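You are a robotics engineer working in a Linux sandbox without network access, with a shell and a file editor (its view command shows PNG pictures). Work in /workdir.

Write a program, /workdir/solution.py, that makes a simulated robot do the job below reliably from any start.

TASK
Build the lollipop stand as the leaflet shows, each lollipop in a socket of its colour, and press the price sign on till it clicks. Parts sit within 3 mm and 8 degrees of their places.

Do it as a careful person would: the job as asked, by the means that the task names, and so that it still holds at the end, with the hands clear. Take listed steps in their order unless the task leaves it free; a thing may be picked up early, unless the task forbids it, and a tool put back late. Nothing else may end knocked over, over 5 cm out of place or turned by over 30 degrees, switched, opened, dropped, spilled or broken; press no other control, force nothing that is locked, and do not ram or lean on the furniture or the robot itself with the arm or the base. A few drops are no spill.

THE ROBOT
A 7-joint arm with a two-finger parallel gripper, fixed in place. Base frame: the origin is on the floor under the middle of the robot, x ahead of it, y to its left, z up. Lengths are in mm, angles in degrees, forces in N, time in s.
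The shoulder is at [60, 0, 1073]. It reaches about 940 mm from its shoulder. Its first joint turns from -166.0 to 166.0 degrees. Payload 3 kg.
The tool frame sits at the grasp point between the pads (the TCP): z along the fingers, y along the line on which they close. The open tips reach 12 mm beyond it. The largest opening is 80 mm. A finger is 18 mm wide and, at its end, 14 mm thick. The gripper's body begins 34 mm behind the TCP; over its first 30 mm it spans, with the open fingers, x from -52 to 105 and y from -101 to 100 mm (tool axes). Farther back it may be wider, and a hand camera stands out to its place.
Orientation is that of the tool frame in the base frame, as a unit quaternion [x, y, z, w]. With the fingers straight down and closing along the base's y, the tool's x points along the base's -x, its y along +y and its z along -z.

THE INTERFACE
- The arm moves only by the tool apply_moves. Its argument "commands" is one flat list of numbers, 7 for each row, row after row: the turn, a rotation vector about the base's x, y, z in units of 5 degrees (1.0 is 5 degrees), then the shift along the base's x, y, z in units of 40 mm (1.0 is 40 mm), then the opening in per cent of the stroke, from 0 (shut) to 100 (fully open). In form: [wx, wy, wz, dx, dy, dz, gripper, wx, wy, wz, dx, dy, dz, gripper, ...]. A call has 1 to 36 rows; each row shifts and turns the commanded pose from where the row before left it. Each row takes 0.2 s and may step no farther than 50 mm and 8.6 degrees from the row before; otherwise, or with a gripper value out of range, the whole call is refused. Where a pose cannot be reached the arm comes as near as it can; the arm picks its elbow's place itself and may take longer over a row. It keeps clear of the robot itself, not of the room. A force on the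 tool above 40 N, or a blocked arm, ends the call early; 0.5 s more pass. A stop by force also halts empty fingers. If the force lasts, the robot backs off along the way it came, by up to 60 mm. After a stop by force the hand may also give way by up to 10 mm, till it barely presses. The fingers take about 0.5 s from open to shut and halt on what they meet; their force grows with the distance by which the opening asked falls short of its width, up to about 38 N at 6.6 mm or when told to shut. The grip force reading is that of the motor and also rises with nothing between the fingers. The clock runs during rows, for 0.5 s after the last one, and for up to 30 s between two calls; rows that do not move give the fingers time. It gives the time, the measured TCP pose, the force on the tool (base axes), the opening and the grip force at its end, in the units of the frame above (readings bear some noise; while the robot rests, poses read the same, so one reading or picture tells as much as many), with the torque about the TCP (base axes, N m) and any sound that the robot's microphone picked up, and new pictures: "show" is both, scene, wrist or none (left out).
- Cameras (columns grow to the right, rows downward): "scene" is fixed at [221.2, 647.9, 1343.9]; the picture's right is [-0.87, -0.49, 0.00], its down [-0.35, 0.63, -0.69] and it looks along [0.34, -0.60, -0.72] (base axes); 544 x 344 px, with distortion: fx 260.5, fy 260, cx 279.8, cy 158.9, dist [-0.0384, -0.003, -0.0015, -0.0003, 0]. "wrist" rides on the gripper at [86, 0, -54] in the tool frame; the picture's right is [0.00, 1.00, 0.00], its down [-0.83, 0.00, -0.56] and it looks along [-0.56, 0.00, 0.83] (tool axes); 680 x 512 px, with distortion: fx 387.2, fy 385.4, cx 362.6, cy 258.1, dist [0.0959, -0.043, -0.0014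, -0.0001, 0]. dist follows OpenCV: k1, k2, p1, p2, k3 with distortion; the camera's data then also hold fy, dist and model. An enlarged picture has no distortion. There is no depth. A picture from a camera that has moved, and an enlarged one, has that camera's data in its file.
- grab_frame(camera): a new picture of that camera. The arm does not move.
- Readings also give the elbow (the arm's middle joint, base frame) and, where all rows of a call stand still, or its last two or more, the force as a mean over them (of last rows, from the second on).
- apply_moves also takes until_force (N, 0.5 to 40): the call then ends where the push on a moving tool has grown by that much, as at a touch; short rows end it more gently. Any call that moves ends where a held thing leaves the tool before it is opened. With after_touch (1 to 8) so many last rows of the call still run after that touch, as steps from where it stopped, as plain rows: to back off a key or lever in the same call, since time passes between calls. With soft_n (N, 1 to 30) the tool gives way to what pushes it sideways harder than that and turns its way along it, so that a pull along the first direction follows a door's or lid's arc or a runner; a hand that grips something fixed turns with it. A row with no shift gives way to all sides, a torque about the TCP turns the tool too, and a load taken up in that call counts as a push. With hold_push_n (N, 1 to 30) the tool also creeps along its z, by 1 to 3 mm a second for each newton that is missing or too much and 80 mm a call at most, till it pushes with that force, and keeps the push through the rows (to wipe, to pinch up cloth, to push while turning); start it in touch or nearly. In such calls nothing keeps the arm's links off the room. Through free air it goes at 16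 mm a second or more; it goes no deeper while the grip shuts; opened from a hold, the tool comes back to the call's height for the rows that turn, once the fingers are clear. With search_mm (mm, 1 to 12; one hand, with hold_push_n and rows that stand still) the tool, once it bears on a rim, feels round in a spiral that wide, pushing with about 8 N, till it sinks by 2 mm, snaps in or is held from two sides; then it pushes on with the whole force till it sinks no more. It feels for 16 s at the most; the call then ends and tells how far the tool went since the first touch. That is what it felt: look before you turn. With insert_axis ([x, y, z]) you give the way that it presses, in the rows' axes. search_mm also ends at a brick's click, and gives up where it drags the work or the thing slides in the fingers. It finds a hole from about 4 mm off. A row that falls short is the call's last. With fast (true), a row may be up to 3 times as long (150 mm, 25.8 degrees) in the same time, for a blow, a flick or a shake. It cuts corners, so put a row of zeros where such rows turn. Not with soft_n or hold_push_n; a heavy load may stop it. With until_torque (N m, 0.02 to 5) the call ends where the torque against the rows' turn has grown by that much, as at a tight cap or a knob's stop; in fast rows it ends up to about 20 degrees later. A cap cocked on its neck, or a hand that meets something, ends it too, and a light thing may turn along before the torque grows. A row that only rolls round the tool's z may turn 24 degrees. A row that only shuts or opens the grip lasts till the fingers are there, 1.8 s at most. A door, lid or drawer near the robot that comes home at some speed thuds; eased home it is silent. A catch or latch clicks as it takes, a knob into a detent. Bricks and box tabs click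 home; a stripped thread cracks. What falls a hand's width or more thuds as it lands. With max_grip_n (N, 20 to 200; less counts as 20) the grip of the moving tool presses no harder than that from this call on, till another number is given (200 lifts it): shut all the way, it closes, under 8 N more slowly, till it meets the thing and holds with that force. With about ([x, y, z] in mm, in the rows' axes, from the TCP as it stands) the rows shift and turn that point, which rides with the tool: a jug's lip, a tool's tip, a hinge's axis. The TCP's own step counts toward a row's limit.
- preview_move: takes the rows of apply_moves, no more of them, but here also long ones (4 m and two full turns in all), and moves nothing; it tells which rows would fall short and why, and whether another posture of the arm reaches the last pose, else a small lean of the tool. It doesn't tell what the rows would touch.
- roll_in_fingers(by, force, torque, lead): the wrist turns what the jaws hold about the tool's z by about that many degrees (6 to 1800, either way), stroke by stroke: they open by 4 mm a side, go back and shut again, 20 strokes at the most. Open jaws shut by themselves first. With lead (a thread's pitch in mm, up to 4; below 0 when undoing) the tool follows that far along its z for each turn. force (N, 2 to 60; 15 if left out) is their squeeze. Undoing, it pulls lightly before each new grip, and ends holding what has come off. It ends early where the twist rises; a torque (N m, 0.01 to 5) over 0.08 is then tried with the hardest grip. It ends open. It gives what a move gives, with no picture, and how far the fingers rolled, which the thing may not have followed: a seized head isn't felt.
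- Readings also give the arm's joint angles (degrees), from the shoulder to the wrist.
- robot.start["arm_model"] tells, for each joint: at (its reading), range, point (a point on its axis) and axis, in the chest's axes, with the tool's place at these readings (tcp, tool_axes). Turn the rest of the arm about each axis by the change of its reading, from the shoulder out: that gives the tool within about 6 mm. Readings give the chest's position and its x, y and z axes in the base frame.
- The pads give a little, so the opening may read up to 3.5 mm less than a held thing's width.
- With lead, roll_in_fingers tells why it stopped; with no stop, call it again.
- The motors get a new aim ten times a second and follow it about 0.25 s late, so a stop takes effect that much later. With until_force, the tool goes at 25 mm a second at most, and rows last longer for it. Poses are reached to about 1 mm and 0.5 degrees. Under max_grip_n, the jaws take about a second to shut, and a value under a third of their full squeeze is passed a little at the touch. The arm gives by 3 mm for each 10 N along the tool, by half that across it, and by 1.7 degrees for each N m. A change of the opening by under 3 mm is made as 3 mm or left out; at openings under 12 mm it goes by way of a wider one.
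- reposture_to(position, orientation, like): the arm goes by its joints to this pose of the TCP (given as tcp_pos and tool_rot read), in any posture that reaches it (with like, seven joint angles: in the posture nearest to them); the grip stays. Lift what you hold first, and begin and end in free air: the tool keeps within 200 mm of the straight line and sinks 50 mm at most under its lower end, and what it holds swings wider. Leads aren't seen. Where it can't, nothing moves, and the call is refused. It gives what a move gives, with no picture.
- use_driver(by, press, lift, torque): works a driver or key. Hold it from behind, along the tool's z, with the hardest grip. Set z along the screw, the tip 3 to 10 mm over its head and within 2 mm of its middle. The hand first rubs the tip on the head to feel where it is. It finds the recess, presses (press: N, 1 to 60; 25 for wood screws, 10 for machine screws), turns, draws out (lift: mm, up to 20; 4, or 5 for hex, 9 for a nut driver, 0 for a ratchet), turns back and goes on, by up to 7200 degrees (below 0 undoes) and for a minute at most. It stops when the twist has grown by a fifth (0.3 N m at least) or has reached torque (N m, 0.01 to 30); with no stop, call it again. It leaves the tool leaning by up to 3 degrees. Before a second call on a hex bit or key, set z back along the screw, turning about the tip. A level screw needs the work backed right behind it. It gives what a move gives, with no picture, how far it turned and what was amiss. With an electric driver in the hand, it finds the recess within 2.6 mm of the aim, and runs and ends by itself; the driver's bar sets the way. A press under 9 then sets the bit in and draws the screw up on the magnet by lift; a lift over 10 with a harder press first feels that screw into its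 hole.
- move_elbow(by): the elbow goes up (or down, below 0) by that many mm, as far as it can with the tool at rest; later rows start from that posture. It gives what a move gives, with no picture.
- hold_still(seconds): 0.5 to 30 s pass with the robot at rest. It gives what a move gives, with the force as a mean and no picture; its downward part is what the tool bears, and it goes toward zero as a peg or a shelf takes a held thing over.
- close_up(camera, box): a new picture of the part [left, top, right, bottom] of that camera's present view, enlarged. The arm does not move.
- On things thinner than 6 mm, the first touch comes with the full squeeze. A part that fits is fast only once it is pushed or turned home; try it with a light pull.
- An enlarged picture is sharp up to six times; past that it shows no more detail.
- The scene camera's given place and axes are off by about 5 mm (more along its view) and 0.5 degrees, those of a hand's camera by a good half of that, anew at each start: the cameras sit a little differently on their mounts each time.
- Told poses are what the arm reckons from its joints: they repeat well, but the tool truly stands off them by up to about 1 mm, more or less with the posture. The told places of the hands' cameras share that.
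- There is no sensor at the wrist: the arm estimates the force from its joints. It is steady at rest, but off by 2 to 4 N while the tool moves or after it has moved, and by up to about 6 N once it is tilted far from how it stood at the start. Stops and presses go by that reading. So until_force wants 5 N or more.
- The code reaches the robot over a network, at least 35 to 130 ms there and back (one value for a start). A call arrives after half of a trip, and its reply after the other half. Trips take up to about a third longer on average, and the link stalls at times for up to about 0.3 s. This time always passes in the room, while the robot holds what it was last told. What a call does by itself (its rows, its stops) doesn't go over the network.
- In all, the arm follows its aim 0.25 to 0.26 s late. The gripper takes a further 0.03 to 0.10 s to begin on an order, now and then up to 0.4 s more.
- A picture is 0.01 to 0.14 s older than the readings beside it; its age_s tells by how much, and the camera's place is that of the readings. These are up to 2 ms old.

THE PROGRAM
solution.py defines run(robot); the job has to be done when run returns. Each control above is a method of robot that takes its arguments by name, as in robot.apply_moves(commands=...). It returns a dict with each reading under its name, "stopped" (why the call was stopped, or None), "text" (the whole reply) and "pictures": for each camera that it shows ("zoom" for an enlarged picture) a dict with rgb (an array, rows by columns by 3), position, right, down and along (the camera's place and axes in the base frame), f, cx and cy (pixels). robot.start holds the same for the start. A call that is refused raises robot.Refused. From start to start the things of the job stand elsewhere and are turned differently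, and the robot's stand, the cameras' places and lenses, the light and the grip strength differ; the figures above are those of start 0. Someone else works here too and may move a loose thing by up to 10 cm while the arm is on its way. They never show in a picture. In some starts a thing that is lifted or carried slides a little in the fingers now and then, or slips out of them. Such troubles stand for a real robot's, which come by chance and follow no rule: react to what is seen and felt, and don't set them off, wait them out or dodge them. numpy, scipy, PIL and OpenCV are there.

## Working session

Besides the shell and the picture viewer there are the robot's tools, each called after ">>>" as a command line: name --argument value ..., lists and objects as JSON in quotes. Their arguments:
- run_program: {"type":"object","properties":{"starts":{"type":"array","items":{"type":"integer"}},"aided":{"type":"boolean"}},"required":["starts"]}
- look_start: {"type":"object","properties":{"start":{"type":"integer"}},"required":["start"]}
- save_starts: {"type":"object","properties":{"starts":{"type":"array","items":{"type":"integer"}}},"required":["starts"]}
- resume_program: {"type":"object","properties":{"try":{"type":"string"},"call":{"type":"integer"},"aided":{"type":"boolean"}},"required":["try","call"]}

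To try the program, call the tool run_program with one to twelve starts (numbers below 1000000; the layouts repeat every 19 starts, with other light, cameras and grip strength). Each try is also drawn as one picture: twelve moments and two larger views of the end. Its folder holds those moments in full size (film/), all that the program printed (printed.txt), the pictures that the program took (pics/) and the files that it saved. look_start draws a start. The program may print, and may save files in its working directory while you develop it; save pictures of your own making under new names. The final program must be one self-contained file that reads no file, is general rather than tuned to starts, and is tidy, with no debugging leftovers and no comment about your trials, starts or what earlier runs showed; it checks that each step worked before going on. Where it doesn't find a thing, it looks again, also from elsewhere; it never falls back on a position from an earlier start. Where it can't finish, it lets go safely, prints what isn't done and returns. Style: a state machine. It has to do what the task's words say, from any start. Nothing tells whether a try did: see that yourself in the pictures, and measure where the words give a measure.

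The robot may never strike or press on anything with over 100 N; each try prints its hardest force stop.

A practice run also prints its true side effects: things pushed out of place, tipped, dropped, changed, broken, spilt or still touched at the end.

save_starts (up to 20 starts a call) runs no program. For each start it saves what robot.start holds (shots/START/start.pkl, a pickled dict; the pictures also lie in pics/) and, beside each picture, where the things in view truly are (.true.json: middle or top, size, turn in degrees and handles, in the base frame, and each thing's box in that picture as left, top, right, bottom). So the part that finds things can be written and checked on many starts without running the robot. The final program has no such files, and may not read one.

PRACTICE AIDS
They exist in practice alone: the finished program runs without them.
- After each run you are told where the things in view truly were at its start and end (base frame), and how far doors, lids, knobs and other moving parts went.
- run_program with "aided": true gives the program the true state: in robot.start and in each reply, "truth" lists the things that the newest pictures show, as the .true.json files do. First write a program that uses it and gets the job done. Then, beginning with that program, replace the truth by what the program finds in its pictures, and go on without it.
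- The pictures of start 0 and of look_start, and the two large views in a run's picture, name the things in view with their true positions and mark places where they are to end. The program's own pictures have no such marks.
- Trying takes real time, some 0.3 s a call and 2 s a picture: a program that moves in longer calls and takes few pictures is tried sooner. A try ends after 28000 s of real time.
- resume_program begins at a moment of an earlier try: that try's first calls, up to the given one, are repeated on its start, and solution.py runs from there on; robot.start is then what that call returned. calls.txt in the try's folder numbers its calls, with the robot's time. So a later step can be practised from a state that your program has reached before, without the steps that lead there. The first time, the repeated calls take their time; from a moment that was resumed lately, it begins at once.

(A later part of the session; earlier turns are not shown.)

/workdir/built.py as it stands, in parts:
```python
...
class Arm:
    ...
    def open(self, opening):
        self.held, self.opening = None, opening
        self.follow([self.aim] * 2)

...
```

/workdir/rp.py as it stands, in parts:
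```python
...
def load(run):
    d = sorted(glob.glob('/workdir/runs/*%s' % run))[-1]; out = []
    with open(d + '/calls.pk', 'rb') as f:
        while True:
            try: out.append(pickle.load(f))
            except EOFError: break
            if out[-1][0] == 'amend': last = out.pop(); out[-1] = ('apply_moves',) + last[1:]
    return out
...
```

>>> run_program --starts '[1057,2311,3470,4806,5923,6148,7735,8262,9391,10504,211687,912845]'

```text
start 1057: the program ran to its end; ended at 522 s after 378 calls; force stops 0; side effects: none; picture: runs/033_start1057/film.png
truly, at the start (base frame, mm): lollipop stand foot middle [282.0, 649.0, 843.0], turned -76.0 degrees; large socket wheel middle [505.0, 653.0, 757.0], turned 6.0 degrees; square spacer middle [375.0, 540.0, 762.0], turned -19.0 degrees; small socket wheel middle [589.0, 446.0, 757.0], turned 24.0 degrees; strawberry lollipop middle [89.0, 488.0, 790.0], turned 179.0 degrees; apple lollipop middle [138.0, 371.0, 790.0], turned 179.0 degrees; strawberry lollipop middle [37.0, 546.0, 790.0], turned 179.0 degrees; apple lollipop middle [88.0, 430.0, 790.0], turned 179.0 degrees; strawberry lollipop middle [36.0, 373.0, 790.0], turned 179.0 degrees; apple lollipop middle [140.0, 545.0, 790.0], turned 179.0 degrees; strawberry lollipop middle [139.0, 431.0, 790.0], turned 179.0 degrees; apple lollipop middle [36.0, 490.0, 790.0], turned 179.0 degrees; mango lollipop middle [86.0, 371.0, 790.0], turned 179.0 degrees; mango lollipop middle [89.0, 546.0, 790.0], turned 179.0 degrees; mango lollipop middle [36.0, 431.0, 790.0], turned 179.0 degrees; mango lollipop middle [141.0, 488.0, 790.0], turned 179.0 degrees
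truly, at the end (base frame, mm): lollipop stand foot middle [282.0, 649.0, 843.0], turned -76.0 degrees; large socket wheel middle [282.0, 649.0, 779.0], turned 15.0 degrees; small socket wheel middle [282.0, 649.0, 859.0], turned 15.0 degrees; strawberry lollipop middle [213.0, 632.0, 811.0], turned 103.0 degrees; apple lollipop middle [317.0, 710.0, 811.0], turned 149.0 degrees; strawberry lollipop middle [301.0, 581.0, 811.0], turned 90.0 degrees; apple lollipop middle [221.0, 687.0, 811.0], turned -122.0 degrees; strawberry lollipop middle [264.0, 720.0, 811.0], turned -166.0 degrees; apple lollipop middle [245.0, 585.0, 811.0], turned 163.0 degrees; strawberry lollipop middle [353.0, 669.0, 811.0], turned -75.0 degrees; apple lollipop middle [345.0, 615.0, 811.0], turned 147.0 degrees; mango lollipop middle [271.0, 687.0, 891.0], turned -165.0 degrees; mango lollipop middle [290.0, 614.0, 891.0], turned 162.0 degrees; mango lollipop middle [319.0, 661.0, 891.0], turned -136.0 degrees; mango lollipop middle [245.0, 642.0, 891.0], turned 120.0 degrees; price sign middle [282.0, 649.0, 968.0], turned -165.0 degrees
The stand is built, and its sign has clicked.

start 2311: the program ran to its end; ended at 549 s after 393 calls; force stops 0; side effects: none; picture: runs/033_start2311/film.png
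truly, at the start (base frame, mm): lollipop stand foot middle [282.0, 649.0, 843.0], turned -76.0 degrees; large socket wheel middle [505.0, 653.0, 757.0], turned 6.0 degrees; square spacer middle [375.0, 540.0, 762.0], turned -19.0 degrees; small socket wheel middle [588.0, 446.0, 757.0], turned 24.0 degrees; strawberry lollipop middle [89.0, 488.0, 790.0], turned 179.0 degrees; apple lollipop middle [138.0, 371.0, 790.0], turned 179.0 degrees; strawberry lollipop middle [37.0, 546.0, 790.0], turned 180.0 degrees; apple lollipop middle [88.0, 430.0, 790.0], turned 180.0 degrees; strawberry lollipop middle [36.0, 373.0, 790.0], turned 179.0 degrees; apple lollipop middle [140.0, 545.0, 790.0], turned 179.0 degrees; strawberry lollipop middle [139.0, 431.0, 790.0], turned 179.0 degrees; apple lollipop middle [36.0, 490.0, 790.0], turned 179.0 degrees; mango lollipop middle [86.0, 371.0, 790.0], turned 179.0 degrees; mango lollipop middle [89.0, 546.0, 790.0], turned 180.0 degrees; mango lollipop middle [36.0, 431.0, 790.0], turned 179.0 degrees; mango lollipop middle [141.0, 488.0, 790.0], turned 179.0 degrees
truly, at the end (base frame, mm): lollipop stand foot middle [282.0, 649.0, 843.0], turned -75.0 degrees; large socket wheel middle [282.0, 649.0, 779.0], turned 104.0 degrees; small socket wheel middle [282.0, 649.0, 859.0], turned -75.0 degrees; strawberry lollipop middle [213.0, 633.0, 811.0], turned 102.0 degrees; apple lollipop middle [318.0, 713.0, 811.0], turned 148.0 degrees; strawberry lollipop middle [300.0, 582.0, 811.0], turned 89.0 degrees; apple lollipop middle [222.0, 686.0, 811.0], turned -122.0 degrees; strawberry lollipop middle [263.0, 718.0, 811.0], turned -166.0 degrees; apple lollipop middle [245.0, 586.0, 811.0], turned -138.0 degrees; strawberry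 lollipop middle [352.0, 669.0, 811.0], turned -75.0 degrees; apple lollipop middle [344.0, 614.0, 811.0], turned 147.0 degrees; mango lollipop middle [273.0, 688.0, 891.0], turned 134.0 degrees; mango lollipop middle [291.0, 614.0, 891.0], turned 162.0 degrees; mango lollipop middle [319.0, 661.0, 891.0], turned -136.0 degrees; mango lollipop middle [245.0, 641.0, 891.0], turned 119.0 degrees; price sign middle [282.0, 649.0, 968.0], turned -165.0 degrees
Setback in PICK: the large wheel slipped out of the fingers
The stand is built, and its sign has clicked.

start 3470: the program ran to its end; ended at 29 s after 53 calls; force stops 0; side effects: none; picture: runs/033_start3470/film.png
truly, at the start (base frame, mm): lollipop stand foot middle [282.0, 649.0, 843.0], turned -76.0 degrees; large socket wheel middle [505.0, 653.0, 757.0], turned 6.0 degrees; square spacer middle [375.0, 540.0, 762.0], turned -19.0 degrees; small socket wheel middle [588.0, 446.0, 757.0], turned 24.0 degrees; strawberry lollipop middle [89.0, 488.0, 790.0], turned 179.0 degrees; apple lollipop middle [138.0, 371.0, 790.0], turned 179.0 degrees; strawberry lollipop middle [37.0, 546.0, 790.0], turned 180.0 degrees; apple lollipop middle [88.0, 430.0, 790.0], turned 180.0 degrees; strawberry lollipop middle [36.0, 373.0, 790.0], turned 179.0 degrees; apple lollipop middle [140.0, 545.0, 790.0], turned 179.0 degrees; strawberry lollipop middle [139.0, 431.0, 790.0], turned 179.0 degrees; apple lollipop middle [36.0, 490.0, 790.0], turned 179.0 degrees; mango lollipop middle [86.0, 371.0, 790.0], turned 179.0 degrees; mango lollipop middle [89.0, 546.0, 790.0], turned 180.0 degrees; mango lollipop middle [36.0, 431.0, 790.0], turned 179.0 degrees; mango lollipop middle [141.0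, 488.0, 790.0], turned 179.0 degrees
truly, at the end (base frame, mm): lollipop stand foot middle [282.0, 649.0, 843.0], turned -76.0 degrees; large socket wheel middle [505.0, 653.0, 757.0], turned 6.0 degrees; square spacer middle [375.0, 540.0, 762.0], turned -19.0 degrees; small socket wheel middle [588.0, 446.0, 757.0], turned 24.0 degrees; strawberry lollipop middle [89.0, 488.0, 790.0], turned 179.0 degrees; apple lollipop middle [138.0, 371.0, 790.0], turned 179.0 degrees; strawberry lollipop middle [37.0, 546.0, 790.0], turned 180.0 degrees; apple lollipop middle [88.0, 430.0, 790.0], turned 180.0 degrees; strawberry lollipop middle [36.0, 373.0, 790.0], turned 179.0 degrees; apple lollipop middle [140.0, 545.0, 790.0], turned 179.0 degrees; strawberry lollipop middle [139.0, 431.0, 790.0], turned 179.0 degrees; apple lollipop middle [36.0, 490.0, 790.0], turned 179.0 degrees; mango lollipop middle [86.0, 371.0, 790.0], turned 179.0 degrees; mango lollipop middle [89.0, 546.0, 790.0], turned 180.0 degrees; mango lollipop middle [36.0, 431.0, 790.0], turned 179.0 degrees; mango lollipop middle [141.0, 488.0, 790.0], turned 179.0 degrees
Setback in CALIBRATE: it found no way there; nothing moved
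Setback in CALIBRATE: it found no way there; nothing moved
Setback in CALIBRATE: it found no way there; nothing moved
Setback in CALIBRATE: it found no way there; nothing moved
Setback in CALIBRATE: it found no way there; nothing moved
Setback in CALIBRATE: the hand fell short of its aim (no reason given)
Setback in CALIBRATE: the hand fell short of its aim (no reason given)
Setback in CALIBRATE: the hand fell short of its aim (no reason given)
Setback in CALIBRATE: it found no way there; nothing moved
Setback in CALIBRATE: the hand fell short of its aim (no reason given)
Setback in CALIBRATE: the hand fell short of its aim (no reason given)
Setback in CALIBRATE: the hand fell short of its aim (no reason given)
Setback in CALIBRATE: it found no way there; nothing moved
Setback in CALIBRATE: the hand fell short of its aim (no reason given)
Setback in CALIBRATE: the hand fell short of its aim (no reason given)
Setback in CALIBRATE: the hand fell short of its aim (no reason given)
Setback in CALIBRATE: it found no way there; nothing moved
Setback in CALIBRATE: the hand fell short of its aim (no reason given)
Setback in CALIBRATE: the hand fell short of its aim (no reason given)
Setback in CALIBRATE: the hand fell short of its aim (no reason given)
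Setback in CALIBRATE: it found no way there; nothing moved
Setback in CALIBRATE: the hand fell short of its aim (no reason given)
Setback in CALIBRATE: the hand fell short of its aim (no reason given)
Setback in CALIBRATE: the hand fell short of its aim (no reason given)
Setback in CALIBRATE: it found no way there; nothing moved
Setback in CALIBRATE: the hand fell short of its aim (no reason given)
Setback in CALIBRATE: the hand fell short of its aim (no reason given)
Setback in CALIBRATE: the hand fell short of its aim (no reason given)
Setback in CALIBRATE: it found no way there; nothing moved
Setback in CALIBRATE: the hand fell short of its aim (no reason given)
Setback in CALIBRATE: the hand fell short of its aim (no reason given)
Not done: 1 x large wheel is still to be mounted.
Not done: 4 x red lollipop is still to be mounted.
Not done: 4 x green lollipop is still to be mounted.
Not done: 1 x spacer is still to be mounted.
Not done: 1 x small wheel is still to be mounted.
Not done: 4 x yellow lollipop is still to be mounted.
Not done: 1 x price sign is still to be mounted.
Not done: the price sign is still to be pressed on.

start 4806: the program ran to its end; ended at 589 s after 415 calls; force stops 0; side effects: none; picture: runs/033_start4806/film.png
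truly, at the start (base frame, mm): lollipop stand foot middle [553.0, 514.0, 843.0], turned 170.0 degrees; large socket wheel middle [763.0, 537.0, 757.0], turned 90.0 degrees; square spacer middle [559.0, 671.0, 762.0], turned 99.0 degrees; small socket wheel middle [830.0, 322.0, 757.0], turned -176.0 degrees; strawberry lollipop middle [363.0, 649.0, 790.0], turned -177.0 degrees; apple lollipop middle [419.0, 535.0, 790.0], turned -177.0 degrees; strawberry lollipop middle [309.0, 704.0, 790.0], turned -177.0 degrees; apple lollipop middle [366.0, 591.0, 790.0], turned -177.0 degrees; strawberry lollipop middle [317.0, 531.0, 790.0], turned -177.0 degrees; apple lollipop middle [411.0, 708.0, 790.0], turned -177.0 degrees; strawberry lollipop middle [417.0, 595.0, 790.0], turned -177.0 degrees; apple lollipop middle [310.0, 648.0, 790.0], turned -177.0 degrees; mango lollipop middle [367.0, 532.0, 790.0], turned -177.0 degrees; mango lollipop middle [361.0, 707.0, 790.0], turned -177.0 degrees; mango lollipop middle [314.0, 589.0, 790.0], turned -177.0 degrees; mango lollipop middle [415.0, 652.0, 790.0], turned -177.0 degrees
truly, at the end (base frame, mm): lollipop stand foot middle [551.0, 514.0, 843.0], turned 20.0 degrees; large socket wheel middle [551.0, 514.0, 779.0], turned 21.0 degrees; square spacer middle [551.0, 514.0, 819.0], turned 20.0 degrees; small socket wheel middle [552.0, 514.0, 859.0], turned -70.0 degrees; strawberry lollipop middle [486.0, 488.0, 811.0], turned -65.0 degrees; apple lollipop middle [619.0, 485.0, 811.0], turned 51.0 degrees; strawberry lollipop middle [526.0, 583.0, 811.0], turned -66.0 degrees; apple lollipop middle [486.0, 545.0, 811.0], turned 71.0 degrees; strawberry lollipop middle [620.0, 541.0, 811.0], turned -65.0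 degrees; apple lollipop middle [520.0, 448.0, 811.0], turned -175.0 degrees; strawberry lollipop middle [575.0, 448.0, 811.0], turned 25.0 degrees; apple lollipop middle [583.0, 581.0, 811.0], turned -9.0 degrees; mango lollipop middle [588.0, 529.0, 891.0], turned 97.0 degrees; mango lollipop middle [514.0, 500.0, 891.0], turned 113.0 degrees; mango lollipop middle [563.0, 477.0, 891.0], turned -173.0 degrees; price sign middle [551.0, 514.0, 968.0], turned -162.0 degrees
The stand is built, and its sign has clicked.

start 5923: the program ran to its end; ended at 522 s after 378 calls; force stops 0; side effects: none; picture: runs/033_start5923/film.png
truly, at the start (base frame, mm): lollipop stand foot middle [328.0, 450.0, 843.0], turned -132.0 degrees; large socket wheel middle [567.0, 365.0, 757.0], turned -9.0 degrees; square spacer middle [311.0, 304.0, 762.0], turned 9.0 degrees; small socket wheel middle [513.0, 181.0, 757.0], turned -39.0 degrees; strawberry lollipop middle [171.0, 654.0, 790.0], turned 155.0 degrees; apple lollipop middle [166.0, 526.0, 790.0], turned 154.0 degrees; apple lollipop middle [146.0, 601.0, 790.0], turned 155.0 degrees; strawberry lollipop middle [74.0, 571.0, 790.0], turned 155.0 degrees; apple lollipop middle [241.0, 683.0, 790.0], turned 154.0 degrees; strawberry lollipop middle [193.0, 581.0, 790.0], turned 154.0 degrees; apple lollipop middle [124.0, 678.0, 790.0], turned 155.0 degrees; mango lollipop middle [119.0, 549.0, 790.0], turned 155.0 degrees; mango lollipop middle [99.0, 624.0, 790.0], turned 155.0 degrees; mango lollipop middle [218.0, 631.0, 790.0], turned 155.0 degrees; price sign middle [35.0, 475.0, 752.0], turned 111.0 degrees
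truly, at the end (base frame, mm): lollipop stand foot middle [328.0, 450.0, 843.0], turned -132.0 degrees; large socket wheel middle [327.0, 450.0, 779.0], turned -42.0 degrees; small socket wheel middle [328.0, 450.0, 859.0], turned 49.0 degrees; strawberry lollipop middle [381.0, 404.0, 811.0], turned 144.0 degrees; strawberry lollipop middle [279.0, 395.0, 811.0], turned 99.0 degrees; apple lollipop middle [399.0, 457.0, 811.0], turned 102.0 degrees; strawberry lollipop middle [374.0, 506.0, 811.0], turned 145.0 degrees; apple lollipop middle [332.0, 379.0, 811.0], turned 97.0 degrees; strawberry lollipop middle [275.0, 499.0, 811.0], turned 158.0 degrees; apple lollipop middle [255.0, 448.0, 811.0], turned -66.0 degrees; mango lollipop middle [353.0, 481.0, 891.0], turned 125.0 degrees; mango lollipop middle [303.0, 424.0, 891.0], turned 144.0 degrees; mango lollipop middle [358.0, 426.0, 891.0], turned 156.0 degrees; price sign middle [328.0, 450.0, 968.0], turned -131.0 degrees; leaflet middle [416.0, 748.0, 873.0], turned -35.0 degrees; lollipop block middle [157.0, 628.0, 752.0], turned -25.0 degrees
The stand is built, and its sign has clicked.

start 6148: the program ran to its end; ended at 523 s after 375 calls; force stops 0; side effects: none; picture: runs/033_start6148/film.png
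truly, at the start (base frame, mm): lollipop stand foot middle [379.0, 516.0, 843.0], turned -141.0 degrees; large socket wheel middle [637.0, 570.0, 757.0], turned 34.0 degrees; square spacer middle [499.0, 396.0, 762.0], turned 137.0 degrees; small socket wheel middle [639.0, 341.0, 757.0], turned -48.0 degrees; strawberry lollipop middle [176.0, 638.0, 790.0], turned 170.0 degrees; apple lollipop middle [206.0, 514.0, 790.0], turned 170.0 degrees; strawberry lollipop middle [135.0, 704.0, 790.0], turned 170.0 degrees; apple lollipop middle [166.0, 581.0, 790.0], turned 170.0 degrees; strawberry lollipop middle [105.0, 533.0, 790.0], turned 170.0 degrees; apple lollipop middle [236.0, 686.0, 790.0], turned 170.0 degrees; strawberry lollipop middle [217.0, 574.0, 790.0], turned 170.0 degrees; apple lollipop middle [124.0, 649.0, 790.0], turned 170.0 degrees; mango lollipop middle [154.0, 523.0, 790.0], turned 170.0 degrees; mango lollipop middle [186.0, 695.0, 790.0], turned 170.0 degrees; mango lollipop middle [115.0, 590.0, 790.0], turned 170.0 degrees; mango lollipop middle [228.0, 629.0, 790.0], turned 170.0 degrees
truly, at the end (base frame, mm): lollipop stand foot middle [379.0, 516.0, 843.0], turned -141.0 degrees; large socket wheel middle [379.0, 516.0, 779.0], turned 39.0 degrees; small socket wheel middle [379.0, 516.0, 859.0], turned -141.0 degrees; strawberry lollipop middle [424.0, 461.0, 811.0], turned 134.0 degrees; apple lollipop middle [386.0, 589.0, 811.0], turned -91.0 degrees; strawberry lollipop middle [321.0, 470.0, 811.0], turned 88.0 degrees; apple lollipop middle [451.0, 510.0, 811.0], turned -91.0 degrees; strawberry lollipop middle [436.0, 563.0, 811.0], turned 115.0 degrees; apple lollipop middle [373.0, 445.0, 811.0], turned 70.0 degrees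; strawberry lollipop middle [335.0, 573.0, 811.0], turned -122.0 degrees; apple lollipop middle [308.0, 525.0, 811.0], turned -78.0 degrees; mango lollipop middle [409.0, 541.0, 891.0], turned 135.0 degrees; mango lollipop middle [349.0, 494.0, 891.0], turned 104.0 degrees; mango lollipop middle [356.0, 547.0, 891.0], turned 29.0 degrees; mango lollipop middle [404.0, 488.0, 891.0], turned 162.0 degrees; price sign middle [379.0, 516.0, 968.0], turned -141.0 degrees
The stand is built, and its sign has clicked.

start 7735: the program ran to its end; ended at 546 s after 395 calls; force stops 0; side effects: none; picture: runs/033_start7735/film.png
truly, at the start (base frame, mm): lollipop stand foot middle [630.0, 333.0, 843.0], turned -5.0 degrees; large socket wheel middle [841.0, 165.0, 757.0], turned -130.0 degrees; square spacer middle [718.0, 243.0, 762.0], turned 177.0 degrees; small socket wheel middle [725.0, -27.0, 757.0], turned 129.0 degrees; strawberry lollipop middle [522.0, 514.0, 790.0], turned 139.0 degrees; apple lollipop middle [484.0, 392.0, 790.0], turned 139.0 degrees; strawberry lollipop middle [521.0, 592.0, 790.0], turned 139.0 degrees; apple lollipop middle [484.0, 470.0, 790.0], turned 139.0 degrees; strawberry lollipop middle [407.0, 460.0, 790.0], turned 139.0 degrees; strawberry lollipop middle [524.0, 438.0, 790.0], turned 139.0 degrees; apple lollipop middle [483.0, 550.0, 790.0], turned 139.0 degrees; mango lollipop middle [444.0, 427.0, 790.0], turned 139.0 degrees; mango lollipop middle [560.0, 557.0, 790.0], turned 139.0 degrees; mango lollipop middle [445.0, 504.0, 790.0], turned 139.0 degrees; mango lollipop middle [562.0, 480.0, 790.0], turned 139.0 degrees; price sign middle [370.0, 308.0, 752.0], turned -92.0 degrees
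truly, at the end (base frame, mm): lollipop stand foot middle [630.0, 333.0, 843.0], turned -5.0 degrees; large socket wheel middle [630.0, 333.0, 779.0], turned -95.0 degrees; square spacer middle [630.0, 333.0, 819.0], turned 175.0 degrees; small socket wheel middle [630.0, 333.0, 859.0], turned 175.0 degrees; strawberry lollipop middle [626.0, 261.0, 811.0], turned 88.0 degrees; apple lollipop middle [686.0, 381.0, 811.0], turned -134.0 degrees; strawberry lollipop middle [560.0, 340.0, 811.0], turned 29.0 degrees; apple lollipop middle [678.0, 279.0, 811.0], turned 134.0 degrees; strawberry lollipop middle [703.0, 328.0, 811.0], turned 180.0 degrees; apple lollipop middle [576.0, 288.0, 811.0], turned 57.0 degrees; strawberry lollipop middle [637.0, 406.0, 811.0], turned -89.0 degrees; apple lollipop middle [585.0, 389.0, 811.0], turned -136.0 degrees; mango lollipop middle [670.0, 331.0, 891.0], turned 90.0 degrees; mango lollipop middle [592.0, 335.0, 891.0], turned 73.0 degrees; mango lollipop middle [635.0, 371.0, 891.0], turned 1.0 degrees; mango lollipop middle [629.0, 295.0, 891.0], turned 151.0 degrees
The stand is built, and its sign has clicked.

start 8262: the program ran to its end; ended at 572 s after 416 calls; force stops 0; side effects: none; picture: runs/033_start8262/film.png
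truly, at the start (base frame, mm): lollipop stand foot middle [465.0, 492.0, 843.0], turned -171.0 degrees; large socket wheel middle [741.0, 533.0, 757.0], turned -113.0 degrees; square spacer middle [540.0, 706.0, 762.0], turned -140.0 degrees; small socket wheel middle [818.0, 339.0, 757.0], turned 131.0 degrees; strawberry lollipop middle [290.0, 471.0, 790.0], turned 172.0 degrees; apple lollipop middle [324.0, 348.0, 790.0], turned 172.0 degrees; strawberry lollipop middle [246.0, 535.0, 790.0], turned 172.0 degrees; apple lollipop middle [282.0, 413.0, 790.0], turned 172.0 degrees; strawberry lollipop middle [222.0, 363.0, 790.0], turned 172.0 degrees; apple lollipop middle [347.0, 520.0, 790.0], turned 172.0 degrees; strawberry lollipop middle [332.0, 408.0, 790.0], turned 172.0 degrees; apple lollipop middle [237.0, 479.0, 790.0], turned 172.0 degrees; mango lollipop middle [272.0, 355.0, 790.0], turned 172.0 degrees; mango lollipop middle [297.0, 528.0, 790.0], turned 172.0 degrees; mango lollipop middle [230.0, 420.0, 790.0], turned 172.0 degrees; mango lollipop middle [341.0, 464.0, 790.0], turned 172.0 degrees
truly, at the end (base frame, mm): lollipop stand foot middle [465.0, 492.0, 843.0], turned -171.0 degrees; large socket wheel middle [466.0, 492.0, 779.0], turned 9.0 degrees; small socket wheel middle [466.0, 492.0, 859.0], turned -171.0 degrees; strawberry lollipop middle [479.0, 421.0, 811.0], turned -164.0 degrees; apple lollipop middle [510.0, 551.0, 811.0], turned -113.0 degrees; strawberry lollipop middle [396.0, 482.0, 811.0], turned 58.0 degrees; strawberry lollipop middle [539.0, 502.0, 811.0], turned 176.0 degrees; apple lollipop middle [421.0, 433.0, 811.0], turned -107.0 degrees; strawberry lollipop middle [456.0, 564.0, 811.0], turned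 -72.0 degrees; apple lollipop middle [409.0, 536.0, 811.0], turned -117.0 degrees; mango lollipop middle [504.0, 496.0, 891.0], turned 115.0 degrees; mango lollipop middle [427.0, 485.0, 891.0], turned 163.0 degrees; mango lollipop middle [459.0, 528.0, 891.0], turned -150.0 degrees; mango lollipop middle [470.0, 456.0, 891.0], turned -137.0 degrees; price sign middle [465.0, 492.0, 968.0], turned -171.0 degrees; lollipop block middle [284.0, 442.0, 752.0], turned -8.0 degrees
Setback in PICK: the fingers missed the large wheel
Setback in PLACE: the large wheel has tipped on the pole's top
The stand is built, and its sign has clicked.

start 9391: the program ran to its end; ended at 574 s after 407 calls; force stops 0; side effects: none; picture: runs/033_start9391/film.png
truly, at the start (base frame, mm): lollipop stand foot middle [727.0, 307.0, 843.0], turned 122.0 degrees; large socket wheel middle [902.0, 83.0, 757.0], turned -57.0 degrees; square spacer middle [721.0, 24.0, 762.0], turned 41.0 degrees; small socket wheel middle [842.0, -113.0, 757.0], turned 167.0 degrees; strawberry lollipop middle [567.0, 395.0, 790.0], turned 141.0 degrees; apple lollipop middle [533.0, 272.0, 790.0], turned 141.0 degrees; strawberry lollipop middle [563.0, 472.0, 790.0], turned 141.0 degrees; apple lollipop middle [531.0, 349.0, 790.0], turned 141.0 degrees; strawberry lollipop middle [454.0, 337.0, 790.0], turned 141.0 degrees; apple lollipop middle [642.0, 407.0, 790.0], turned 141.0 degrees; strawberry lollipop middle [571.0, 319.0, 790.0], turned 141.0 degrees; apple lollipop middle [527.0, 429.0, 790.0], turned 141.0 degrees; mango lollipop middle [492.0, 305.0, 790.0], turned 141.0 degrees; mango lollipop middle [603.0, 440.0, 790.0], turned 141.0 degrees; mango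 lollipop middle [490.0, 382.0, 790.0], turned 141.0 degrees; mango lollipop middle [608.0, 362.0, 790.0], turned 141.0 degrees
truly, at the end (base frame, mm): lollipop stand foot middle [684.0, 263.0, 843.0], turned 122.0 degrees; large socket wheel middle [684.0, 264.0, 779.0], turned 32.0 degrees; small socket wheel middle [684.0, 263.0, 859.0], turned -148.0 degrees; strawberry lollipop middle [648.0, 326.0, 811.0], turned 130.0 degrees; apple lollipop middle [756.0, 246.0, 811.0], turned -90.0 degrees; strawberry lollipop middle [622.0, 225.0, 811.0], turned 22.0 degrees; apple lollipop middle [703.0, 334.0, 811.0], turned -91.0 degrees; strawberry lollipop middle [748.0, 302.0, 811.0], turned 107.0 degrees; apple lollipop middle [616.0, 281.0, 811.0], turned 64.0 degrees; strawberry lollipop middle [724.0, 204.0, 811.0], turned -162.0 degrees; apple lollipop middle [669.0, 195.0, 811.0], turned 107.0 degrees; mango lollipop middle [716.0, 285.0, 891.0], turned 157.0 degrees; mango lollipop middle [663.0, 295.0, 891.0], turned 51.0 degrees; mango lollipop middle [703.0, 232.0, 891.0], turned 163.0 degrees; mango lollipop middle [653.0, 245.0, 891.0], turned -143.0 degrees; price sign middle [684.0, 263.0, 968.0], turned -148.0 degrees
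The stand is built, and its sign has clicked.

start 10504: the program ran to its end; ended at 586 s after 417 calls; force stops 0; side effects: none; picture: runs/033_start10504/film.png
truly, at the start (base frame, mm): lollipop stand foot middle [465.0, 492.0, 843.0], turned -171.0 degrees; large socket wheel middle [741.0, 533.0, 757.0], turned -113.0 degrees; square spacer middle [540.0, 706.0, 762.0], turned -140.0 degrees; small socket wheel middle [818.0, 339.0, 757.0], turned 131.0 degrees; strawberry lollipop middle [290.0, 471.0, 790.0], turned 172.0 degrees; apple lollipop middle [324.0, 348.0, 790.0], turned 172.0 degrees; strawberry lollipop middle [246.0, 535.0, 790.0], turned 172.0 degrees; apple lollipop middle [282.0, 413.0, 790.0], turned 172.0 degrees; strawberry lollipop middle [222.0, 363.0, 790.0], turned 172.0 degrees; apple lollipop middle [347.0, 520.0, 790.0], turned 172.0 degrees; strawberry lollipop middle [332.0, 408.0, 790.0], turned 172.0 degrees; apple lollipop middle [237.0, 479.0, 790.0], turned 172.0 degrees; mango lollipop middle [272.0, 355.0, 790.0], turned 172.0 degrees; mango lollipop middle [297.0, 528.0, 790.0], turned 172.0 degrees; mango lollipop middle [230.0, 420.0, 790.0], turned 172.0 degrees; mango lollipop middle [341.0, 464.0, 790.0], turned 172.0 degrees
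truly, at the end (base frame, mm): lollipop stand foot middle [465.0, 492.0, 843.0], turned -171.0 degrees; large socket wheel middle [465.0, 492.0, 779.0], turned -81.0 degrees; small socket wheel middle [466.0, 492.0, 859.0], turned -171.0 degrees; strawberry lollipop middle [477.0, 422.0, 811.0], turned -161.0 degrees; apple lollipop middle [508.0, 552.0, 811.0], turned -113.0 degrees; strawberry lollipop middle [396.0, 480.0, 811.0], turned 88.0 degrees; strawberry lollipop middle [454.0, 565.0, 811.0], turned -70.0 degrees; apple lollipop middle [421.0, 433.0, 811.0], turned -106.0 degrees; strawberry lollipop middle [537.0, 504.0, 811.0], turned -62.0 degrees; apple lollipop middle [409.0, 534.0, 811.0], turned -118.0 degrees; mango lollipop middle [505.0, 499.0, 891.0], turned 114.0 degrees; mango lollipop middle [426.0, 485.0, 891.0], turned 58.0 degrees; mango lollipop middle [459.0, 531.0, 891.0], turned -152.0 degrees; mango lollipop middle [473.0, 455.0, 891.0], turned 104.0 degrees; price sign middle [465.0, 492.0, 968.0], turned -171.0 degrees; lollipop block middle [285.0, 442.0, 752.0], turned -8.0 degrees
The stand is built, and its sign has clicked.

start 211687: the program ran to its end; ended at 599 s after 413 calls; force stops 0; side effects: none; picture: runs/033_start211687/film.png
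truly, at the start (base frame, mm): lollipop stand foot middle [652.0, 341.0, 843.0], turned -98.0 degrees; large socket wheel middle [910.0, 161.0, 757.0], turned -107.0 degrees; square spacer middle [552.0, 197.0, 762.0], turned 118.0 degrees; small socket wheel middle [751.0, 5.0, 757.0], turned -124.0 degrees; strawberry lollipop middle [473.0, 444.0, 790.0], turned 148.0 degrees; apple lollipop middle [453.0, 318.0, 790.0], turned 148.0 degrees; strawberry lollipop middle [459.0, 520.0, 790.0], turned 148.0 degrees; apple lollipop middle [442.0, 394.0, 790.0], turned 148.0 degrees; strawberry lollipop middle [367.0, 373.0, 790.0], turned 148.0 degrees; apple lollipop middle [546.0, 465.0, 790.0], turned 148.0 degrees; strawberry lollipop middle [486.0, 369.0, 790.0], turned 148.0 degrees; apple lollipop middle [429.0, 473.0, 790.0], turned 148.0 degrees; mango lollipop middle [409.0, 346.0, 790.0], turned 148.0 degrees; mango lollipop middle [504.0, 493.0, 790.0], turned 148.0 degrees; mango lollipop middle [398.0, 422.0, 790.0], turned 148.0 degrees; mango lollipop middle [517.0, 416.0, 790.0], turned 148.0 degrees
truly, at the end (base frame, mm): lollipop stand foot middle [624.0, 372.0, 843.0], turned -98.0 degrees; large socket wheel middle [624.0, 372.0, 779.0], turned -8.0 degrees; small socket wheel middle [624.0, 372.0, 859.0], turned -98.0 degrees; strawberry lollipop middle [616.0, 302.0, 811.0], turned 77.0 degrees; apple lollipop middle [683.0, 414.0, 811.0], turned 122.0 degrees; strawberry lollipop middle [555.0, 382.0, 811.0], turned 7.0 degrees; strawberry lollipop middle [697.0, 363.0, 811.0], turned 168.0 degrees; apple lollipop middle [567.0, 328.0, 811.0], turned 61.0 degrees; strawberry lollipop middle [636.0, 444.0, 811.0], turned -95.0 degrees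; apple lollipop middle [582.0, 430.0, 811.0], turned -128.0 degrees; mango lollipop middle [664.0, 368.0, 891.0], turned 97.0 degrees; mango lollipop middle [586.0, 376.0, 891.0], turned 49.0 degrees; mango lollipop middle [631.0, 410.0, 891.0], turned 138.0 degrees; mango lollipop middle [621.0, 334.0, 891.0], turned -102.0 degrees; price sign middle [624.0, 372.0, 968.0], turned 172.0 degrees; lollipop block middle [457.0, 420.0, 752.0], turned -32.0 degrees
The stand is built, and its sign has clicked.

start 912845: the program ran to its end; ended at 584 s after 413 calls; force stops 0; side effects: none; picture: runs/033_start912845/film.png
truly, at the start (base frame, mm): lollipop stand foot middle [619.0, 128.0, 843.0], turned 145.0 degrees; large socket wheel middle [889.0, -15.0, 757.0], turned -134.0 degrees; square spacer middle [744.0, 32.0, 762.0], turned -117.0 degrees; small socket wheel middle [799.0, -173.0, 757.0], turned 170.0 degrees; strawberry lollipop middle [538.0, 317.0, 790.0], turned 131.0 degrees; apple lollipop middle [483.0, 201.0, 790.0], turned 131.0 degrees; strawberry lollipop middle [547.0, 394.0, 790.0], turned 131.0 degrees; apple lollipop middle [494.0, 278.0, 790.0], turned 131.0 degrees; strawberry lollipop middle [416.0, 279.0, 790.0], turned 131.0 degrees; apple lollipop middle [614.0, 316.0, 790.0], turned 131.0 degrees; strawberry lollipop middle [529.0, 241.0, 790.0], turned 131.0 degrees; apple lollipop middle [504.0, 358.0, 790.0], turned 131.0 degrees; mango lollipop middle [449.0, 241.0, 790.0], turned 131.0 degrees; mango lollipop middle [581.0, 355.0, 790.0], turned 131.0 degrees; mango lollipop middle [460.0, 318.0, 790.0], turned 131.0 degrees; mango lollipop middle [572.0, 278.0, 790.0], turned 131.0 degrees
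truly, at the end (base frame, mm): lollipop stand foot middle [619.0, 128.0, 843.0], turned 145.0 degrees; large socket wheel middle [619.0, 128.0, 779.0], turned -35.0 degrees; small socket wheel middle [619.0, 128.0, 859.0], turned -125.0 degrees; strawberry lollipop middle [561.0, 170.0, 811.0], turned 47.0 degrees; apple lollipop middle [691.0, 141.0, 811.0], turned 92.0 degrees; strawberry lollipop middle [579.0, 70.0, 811.0], turned 48.0 degrees; apple lollipop middle [604.0, 199.0, 811.0], turned -176.0 degrees; strawberry lollipop middle [662.0, 188.0, 811.0], turned 138.0 degrees; apple lollipop middle [546.0, 116.0, 811.0], turned -176.0 degrees; strawberry lollipop middle [676.0, 87.0, 811.0], turned -131.0 degrees; apple lollipop middle [632.0, 59.0, 811.0], turned 112.0 degrees; mango lollipop middle [643.0, 161.0, 891.0], turned 70.0 degrees; mango lollipop middle [598.0, 99.0, 891.0], turned 124.0 degrees; mango lollipop middle [652.0, 108.0, 891.0], turned 170.0 degrees; mango lollipop middle [589.0, 152.0, 891.0], turned 140.0 degrees; price sign middle [619.0, 128.0, 968.0], turned -124.0 degrees
Setback in PICK: the fingers missed the small wheel
The stand is built, and its sign has clicked.
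```

>>> save_starts --starts '[3470,100,101,102,103,104,105,106,107,126,145,164,183,202,221,240,259,278,297,316]'

```text
shots/3470: start.pkl, pics/000_scene.true.json, pics/000_wrist.true.json
shots/100: start.pkl, pics/000_scene.true.json, pics/000_wrist.true.json
shots/101: start.pkl, pics/000_scene.true.json, pics/000_wrist.true.json
shots/102: start.pkl, pics/000_scene.true.json, pics/000_wrist.true.json
shots/103: start.pkl, pics/000_scene.true.json, pics/000_wrist.true.json
shots/104: start.pkl, pics/000_scene.true.json, pics/000_wrist.true.json
shots/105: start.pkl, pics/000_scene.true.json, pics/000_wrist.true.json
shots/106: start.pkl, pics/000_scene.true.json, pics/000_wrist.true.json
shots/107: start.pkl, pics/000_scene.true.json, pics/000_wrist.true.json
shots/126: start.pkl, pics/000_scene.true.json, pics/000_wrist.true.json
shots/145: start.pkl, pics/000_scene.true.json, pics/000_wrist.true.json
shots/164: start.pkl, pics/000_scene.true.json, pics/000_wrist.true.json
shots/183: start.pkl, pics/000_scene.true.json, pics/000_wrist.true.json
shots/202: start.pkl, pics/000_scene.true.json, pics/000_wrist.true.json
shots/221: start.pkl, pics/000_scene.true.json, pics/000_wrist.true.json
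shots/240: start.pkl, pics/000_scene.true.json, pics/000_wrist.true.json
shots/259: start.pkl, pics/000_scene.true.json, pics/000_wrist.true.json
shots/278: start.pkl, pics/000_scene.true.json, pics/000_wrist.true.json
shots/297: start.pkl, pics/000_scene.true.json, pics/000_wrist.true.json
shots/316: start.pkl, pics/000_scene.true.json, pics/000_wrist.true.json
```

View /workdir/runs/033_start3470/film.png

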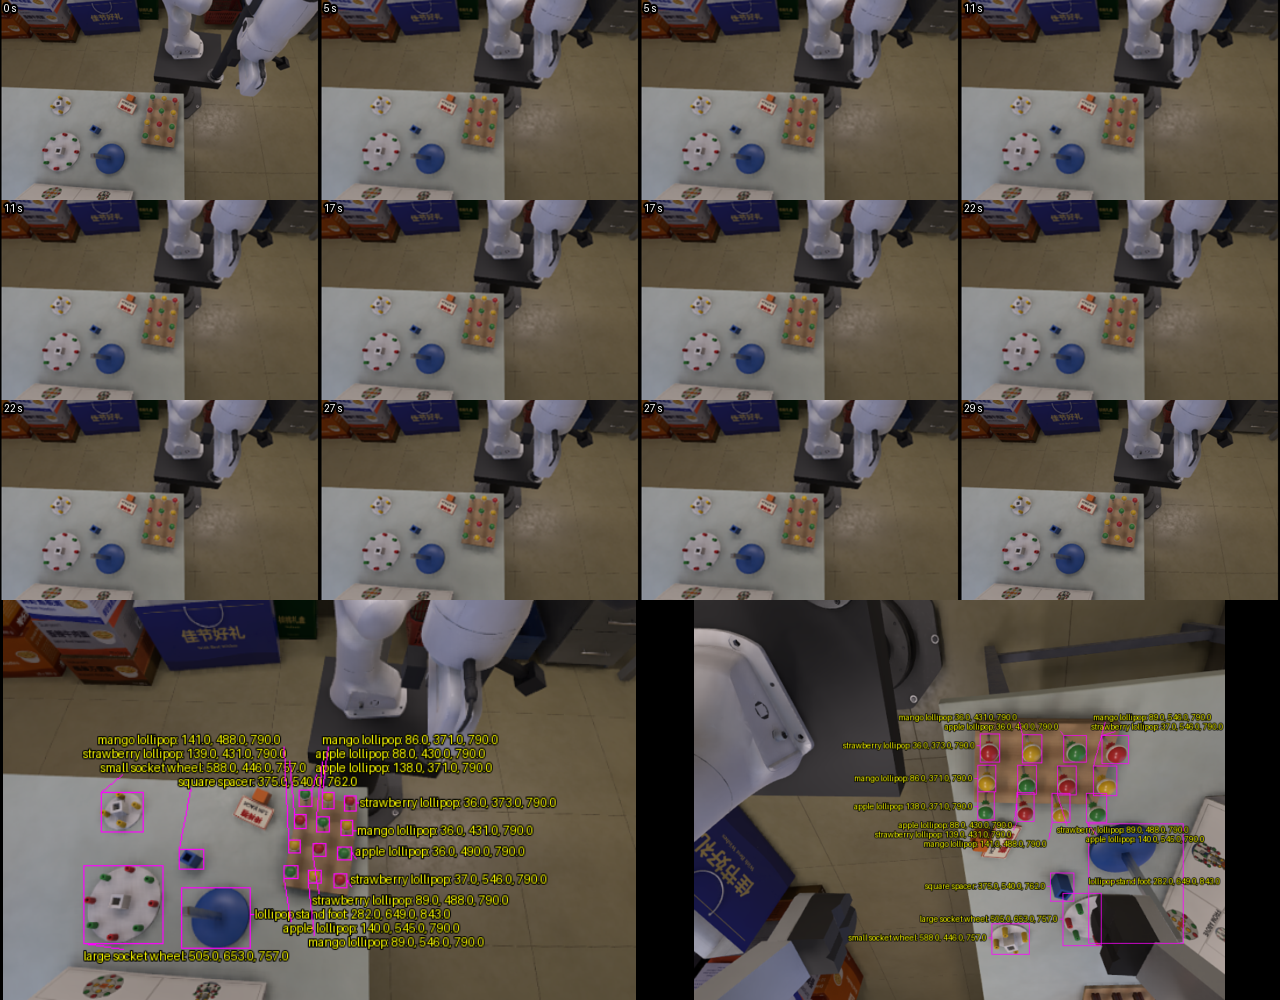

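```bash
cd /workdir && head -30 runs/033_start3470/calls.txt; python - <<'E'
import pickle,glob,numpy as np
seen={}
for f in glob.glob('shots/*/start.pkl'):
    s=int(f.split('/')[1]); seen[s]=pickle.load(open(f,'rb'))
for f in glob.glob('runs/*/calls.pk'):
    try:
        s=int(f.split('start')[1].split('/')[0].split('_')[0])
        o=pickle.load(open(f,'rb'))[2]
        if o['t']<0.1: seen.setdefault(s,o)
    except Exception as e: pass
for s in sorted(seen,key=lambda s:(s%19,s)):
    o=seen[s]; print(s%19,s,np.round(o['tcp_pos']).astype(int).tolist(),np.round(o['tool_rot'],2).tolist() if abs(o['tool_rot'][1])<0.999 else '',np.round(o['joint angles']).astype(int).tolist())
E
```

```text
1 1.0 s apply_moves
2 1.9 s apply_moves
3 3.4 s apply_moves
4 5.2 s apply_moves
5 6.5 s apply_moves
6 7.6 s apply_moves
7 8.4 s apply_moves
8 9.2 s apply_moves
9 10.0 s apply_moves
10 10.9 s apply_moves
11 11.7 s apply_moves
12 12.5 s apply_moves
13 13.3 s apply_moves
14 14.3 s apply_moves
15 15.1 s apply_moves
16 15.9 s apply_moves
17 16.7 s apply_moves
18 17.7 s apply_moves
19 18.5 s apply_moves
20 19.3 s apply_moves
21 20.1 s apply_moves
22 21.1 s apply_moves
23 21.9 s apply_moves
24 22.6 s apply_moves
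25 23.4 s apply_moves
26 24.4 s apply_moves
27 25.2 s apply_moves
28 26.0 s apply_moves
29 26.8 s apply_moves
30 27.8 s apply_moves
0 0 [524, -71, 1044]  [2, -12, -10, 136, -2, 56, -7]
0 19 [501, -55, 1028]  [-3, -15, -4, 142, -1, 53, -6]
0 57 [492, 226, 1029]  [27, -7, 0, 134, 0, 54, 28]
0 76 [491, -74, 1106]  [-8, -21, -1, 135, 0, 66, -9]
0 95 [434, 349, 1090]  [42, -7, 1, 124, 0, 63, 43]
1 1 [488, 92, 1044]  [12, -17, 0, 141, 0, 56, 12]
1 58 [148, 424, 1073]  [77, -20, 1, 140, 1, 60, 78]
2 2 [120, 526, 1005]  [83, 1, 0, 127, 0, 51, 84]
2 59 [344, 441, 1056]  [57, -3, 0, 124, 0, 58, 57]
3 3 [401, 87, 1103]  [13, -37, 1, 148, 1, 68, 14]
3 22 [154, 376, 1085]  [76, -29, 0, 145, 0, 64, 76]
3 41 [424, 258, 1037]  [34, -15, 1, 140, 0, 55, 35]
3 60 [398, 233, 1014]  [34, -19, 0, 148, 0, 51, 34]
4 4 [304, 392, 1092]  [70, -16, -11, 132, -4, 63, 61]
4 23 [443, 124, 1032]  [16, -23, 2, 148, 1, 54, 17]
4 42 [415, 140, 1042]  [21, -27, 1, 151, 0, 56, 21]
4 61 [257, 464, 1032]  [65, -5, 2, 130, 0, 54, 67]
5 5 [363, 310, 1064]  [46, -19, 0, 140, 0, 59, 46]
5 43 [521, -22, 1047]  [-1, -13, -2, 137, 0, 56, -2]
5 62 [459, -156, 1018]  [2, -18, -24, 145, -9, 52, -14]
5 100 [392, 120, 1103]  [18, -36, 1, 148, 1, 68, 19]
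6 6 [-156, 473, 1093]  [70, -8, 43, 122, 6, 64, 110]
6 44 [-117, 425, 1016]  [88, -12, 24, 140, 6, 51, 108]
6 63 [-48, 483, 1082]  [46, -16, 53, 127, 14, 63, 92]
6 101 [176, 406, 1073]  [73, -22, 1, 141, 0, 60, 74]
7 7 [149, 399, 1044]  [76, -22, 2, 146, 1, 56, 77]
7 45 [-78, 410, 1022]  [77, -19, 31, 144, 12, 53, 100]
7 64 [425, 233, 1045]  [31, -18, 2, 142, 1, 56, 32]
7 102 [9, 546, 1021]  [96, 3, 0, 122, 0, 54, 95]
8 8 [402, 272, 1062]  [36, -18, 2, 140, 1, 58, 38]
8 46 [440, -10, 1019]  [0, -26, -1, 153, -1, 52, -1]
8 65 [92, 381, 1061]  [76, -29, 9, 149, 5, 60, 81]
8 103 [420, 219, 1006]  [31, -17, 0, 147, 0, 50, 31]
9 9 [440, 66, 1062]  [9, -28, 1, 148, 0, 60, 10]
9 47 [484, 36, 1000]  [4, -16, 1, 147, 0, 48, 4]
9 66 [466, -135, 1009]  [5, -17, -23, 146, -9, 50, -12]
9 104 [390, 401, 1017]  [50, -1, 0, 128, 0, 53, 50]
10 10 [521, -20, 1098]  [-1, -16, -1, 132, 0, 64, -2]
10 48 [31, 510, 1082]  [54, -9, 38, 125, 6, 62, 89]
10 67 [415, 80, 1029]  [12, -30, 0, 155, 0, 55, 12]
10 105 [298, 474, 1094]  [61, -4, 2, 120, 0, 64, 63]
11 11 [377, 306, 1007]  [43, -14, 1, 144, 0, 50, 44]
11 49 [387, 292, 1085]  [41, -19, 0, 137, 0, 62, 42]
11 68 [462, 271, 1049]  [34, -9, 0, 132, 0, 57, 34]
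11 106 [397, 286, 1035]  [40, -16, 0, 141, 0, 54, 40]
12 12 [145, 451, 1109]  [78, -17, 1, 131, 0, 66, 79]
12 31 [115, 518, 1106]  [77, -6, 7, 120, 1, 66, 83]
12 50 [402, 390, 1033]  [48, -2, 1, 128, 0, 55, 49]
12 69 [412, 356, 1036]  [45, -6, 1, 131, 0, 55, 45]
12 88 [453, 310, 1016]  [37, -4, 1, 132, 0, 52, 38]
12 107 [357, 432, 1078]  [55, -4, 0, 123, 0, 62, 56]
12 126 [-12, 455, 1046]  [51, -19, 45, 137, 16, 58, 86]
12 145 [454, 306, 1070]  [38, -8, 0, 128, 0, 60, 38]
12 164 [218, 483, 1013]  [70, -3, 1, 131, 0, 52, 72]
12 183 [147, 533, 1082]  [80, -2, 1, 119, 0, 63, 81]
12 202 [320, 459, 1074]  [59, -3, 1, 122, 0, 61, 60]
12 221 [90, 522, 1026]  [84, -1, 3, 127, 0, 54, 87]
12 240 [-211, 518, 1071]  [128, 6, -11, 110, 1, 63, 117]
12 259 [72, 549, 1017]  [88, 4, 0, 122, 0, 54, 89]
12 278 [-7, 396, 1047]  [61, -30, 37, 146, 20, 60, 83]
12 297 [439, 206, 1024]  [27, -17, 1, 144, 0, 52, 28]
12 316 [-92, 440, 1077]  [79, -16, 28, 133, 9, 61, 102]
12 3470 [-145, 353, 1076]  [59, -43, 53, 141, 35, 72, 91]
13 13 [506, -2, 1015]  [0, -13, 0, 142, 0, 51, 0]
13 51 [84, 407, 1019]  [73, -21, 14, 148, 6, 52, 82]
13 70 [483, 38, 1072]  [4, -21, 1, 141, 0, 60, 5]
13 89 [394, 89, 1091]  [16, -38, -1, 151, -1, 67, 16]
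14 14 [401, 138, 1103]  [20, -34, 2, 146, 1, 68, 21]
14 52 [-12, 467, 1004]  [36, -16, 61, 138, 18, 52, 85]
14 71 [130, 354, 1095]  [78, -35, 1, 148, 0, 66, 78]
14 90 [359, 430, 1016]  [55, 0, 0, 128, 0, 53, 55]
15 15 [-5, 533, 1038]  [96, 0, 1, 124, 0, 56, 97]
15 53 [138, 384, 1010]  [77, -23, 2, 152, 1, 51, 78]
15 72 [263, 455, 1033]  [64, -6, 2, 132, 0, 54, 66]
15 91 [185, 442, 1029]  [73, -12, 1, 139, 0, 53, 74]
16 16 [330, 412, 1070]  [57, -9, 0, 129, 0, 60, 57]
16 54 [8, 477, 1064]  [51, -15, 43, 132, 12, 60, 87]
16 73 [-7, 456, 1051]  [51, -19, 45, 136, 16, 59, 86]
16 92 [72, 402, 1042]  [70, -25, 17, 148, 8, 56, 82]
17 17 [464, -160, 1010]  [10, -17, -31, 144, -11, 51, -13]
17 36 [304, -250, 1097]  [-33, -38, -11, 150, -8, 68, -39]
17 55 [384, -100, 1012]  [-16, -34, -1, 160, 0, 53, -17]
17 74 [530, -6, 1043]  [-1, -11, 0, 136, 0, 56, -1]
17 93 [473, -155, 1071]  [-4, -19, -16, 138, -6, 60, -16]
18 18 [212, 348, 1027]  [65, -26, 1, 152, 1, 54, 66]
18 56 [209, 471, 1067]  [72, -9, 0, 129, 0, 60, 72]
18 75 [259, 412, 1063]  [63, -15, 1, 136, 0, 59, 64]
18 94 [197, 481, 1087]  [74, -9, 1, 126, 0, 63, 74]
```

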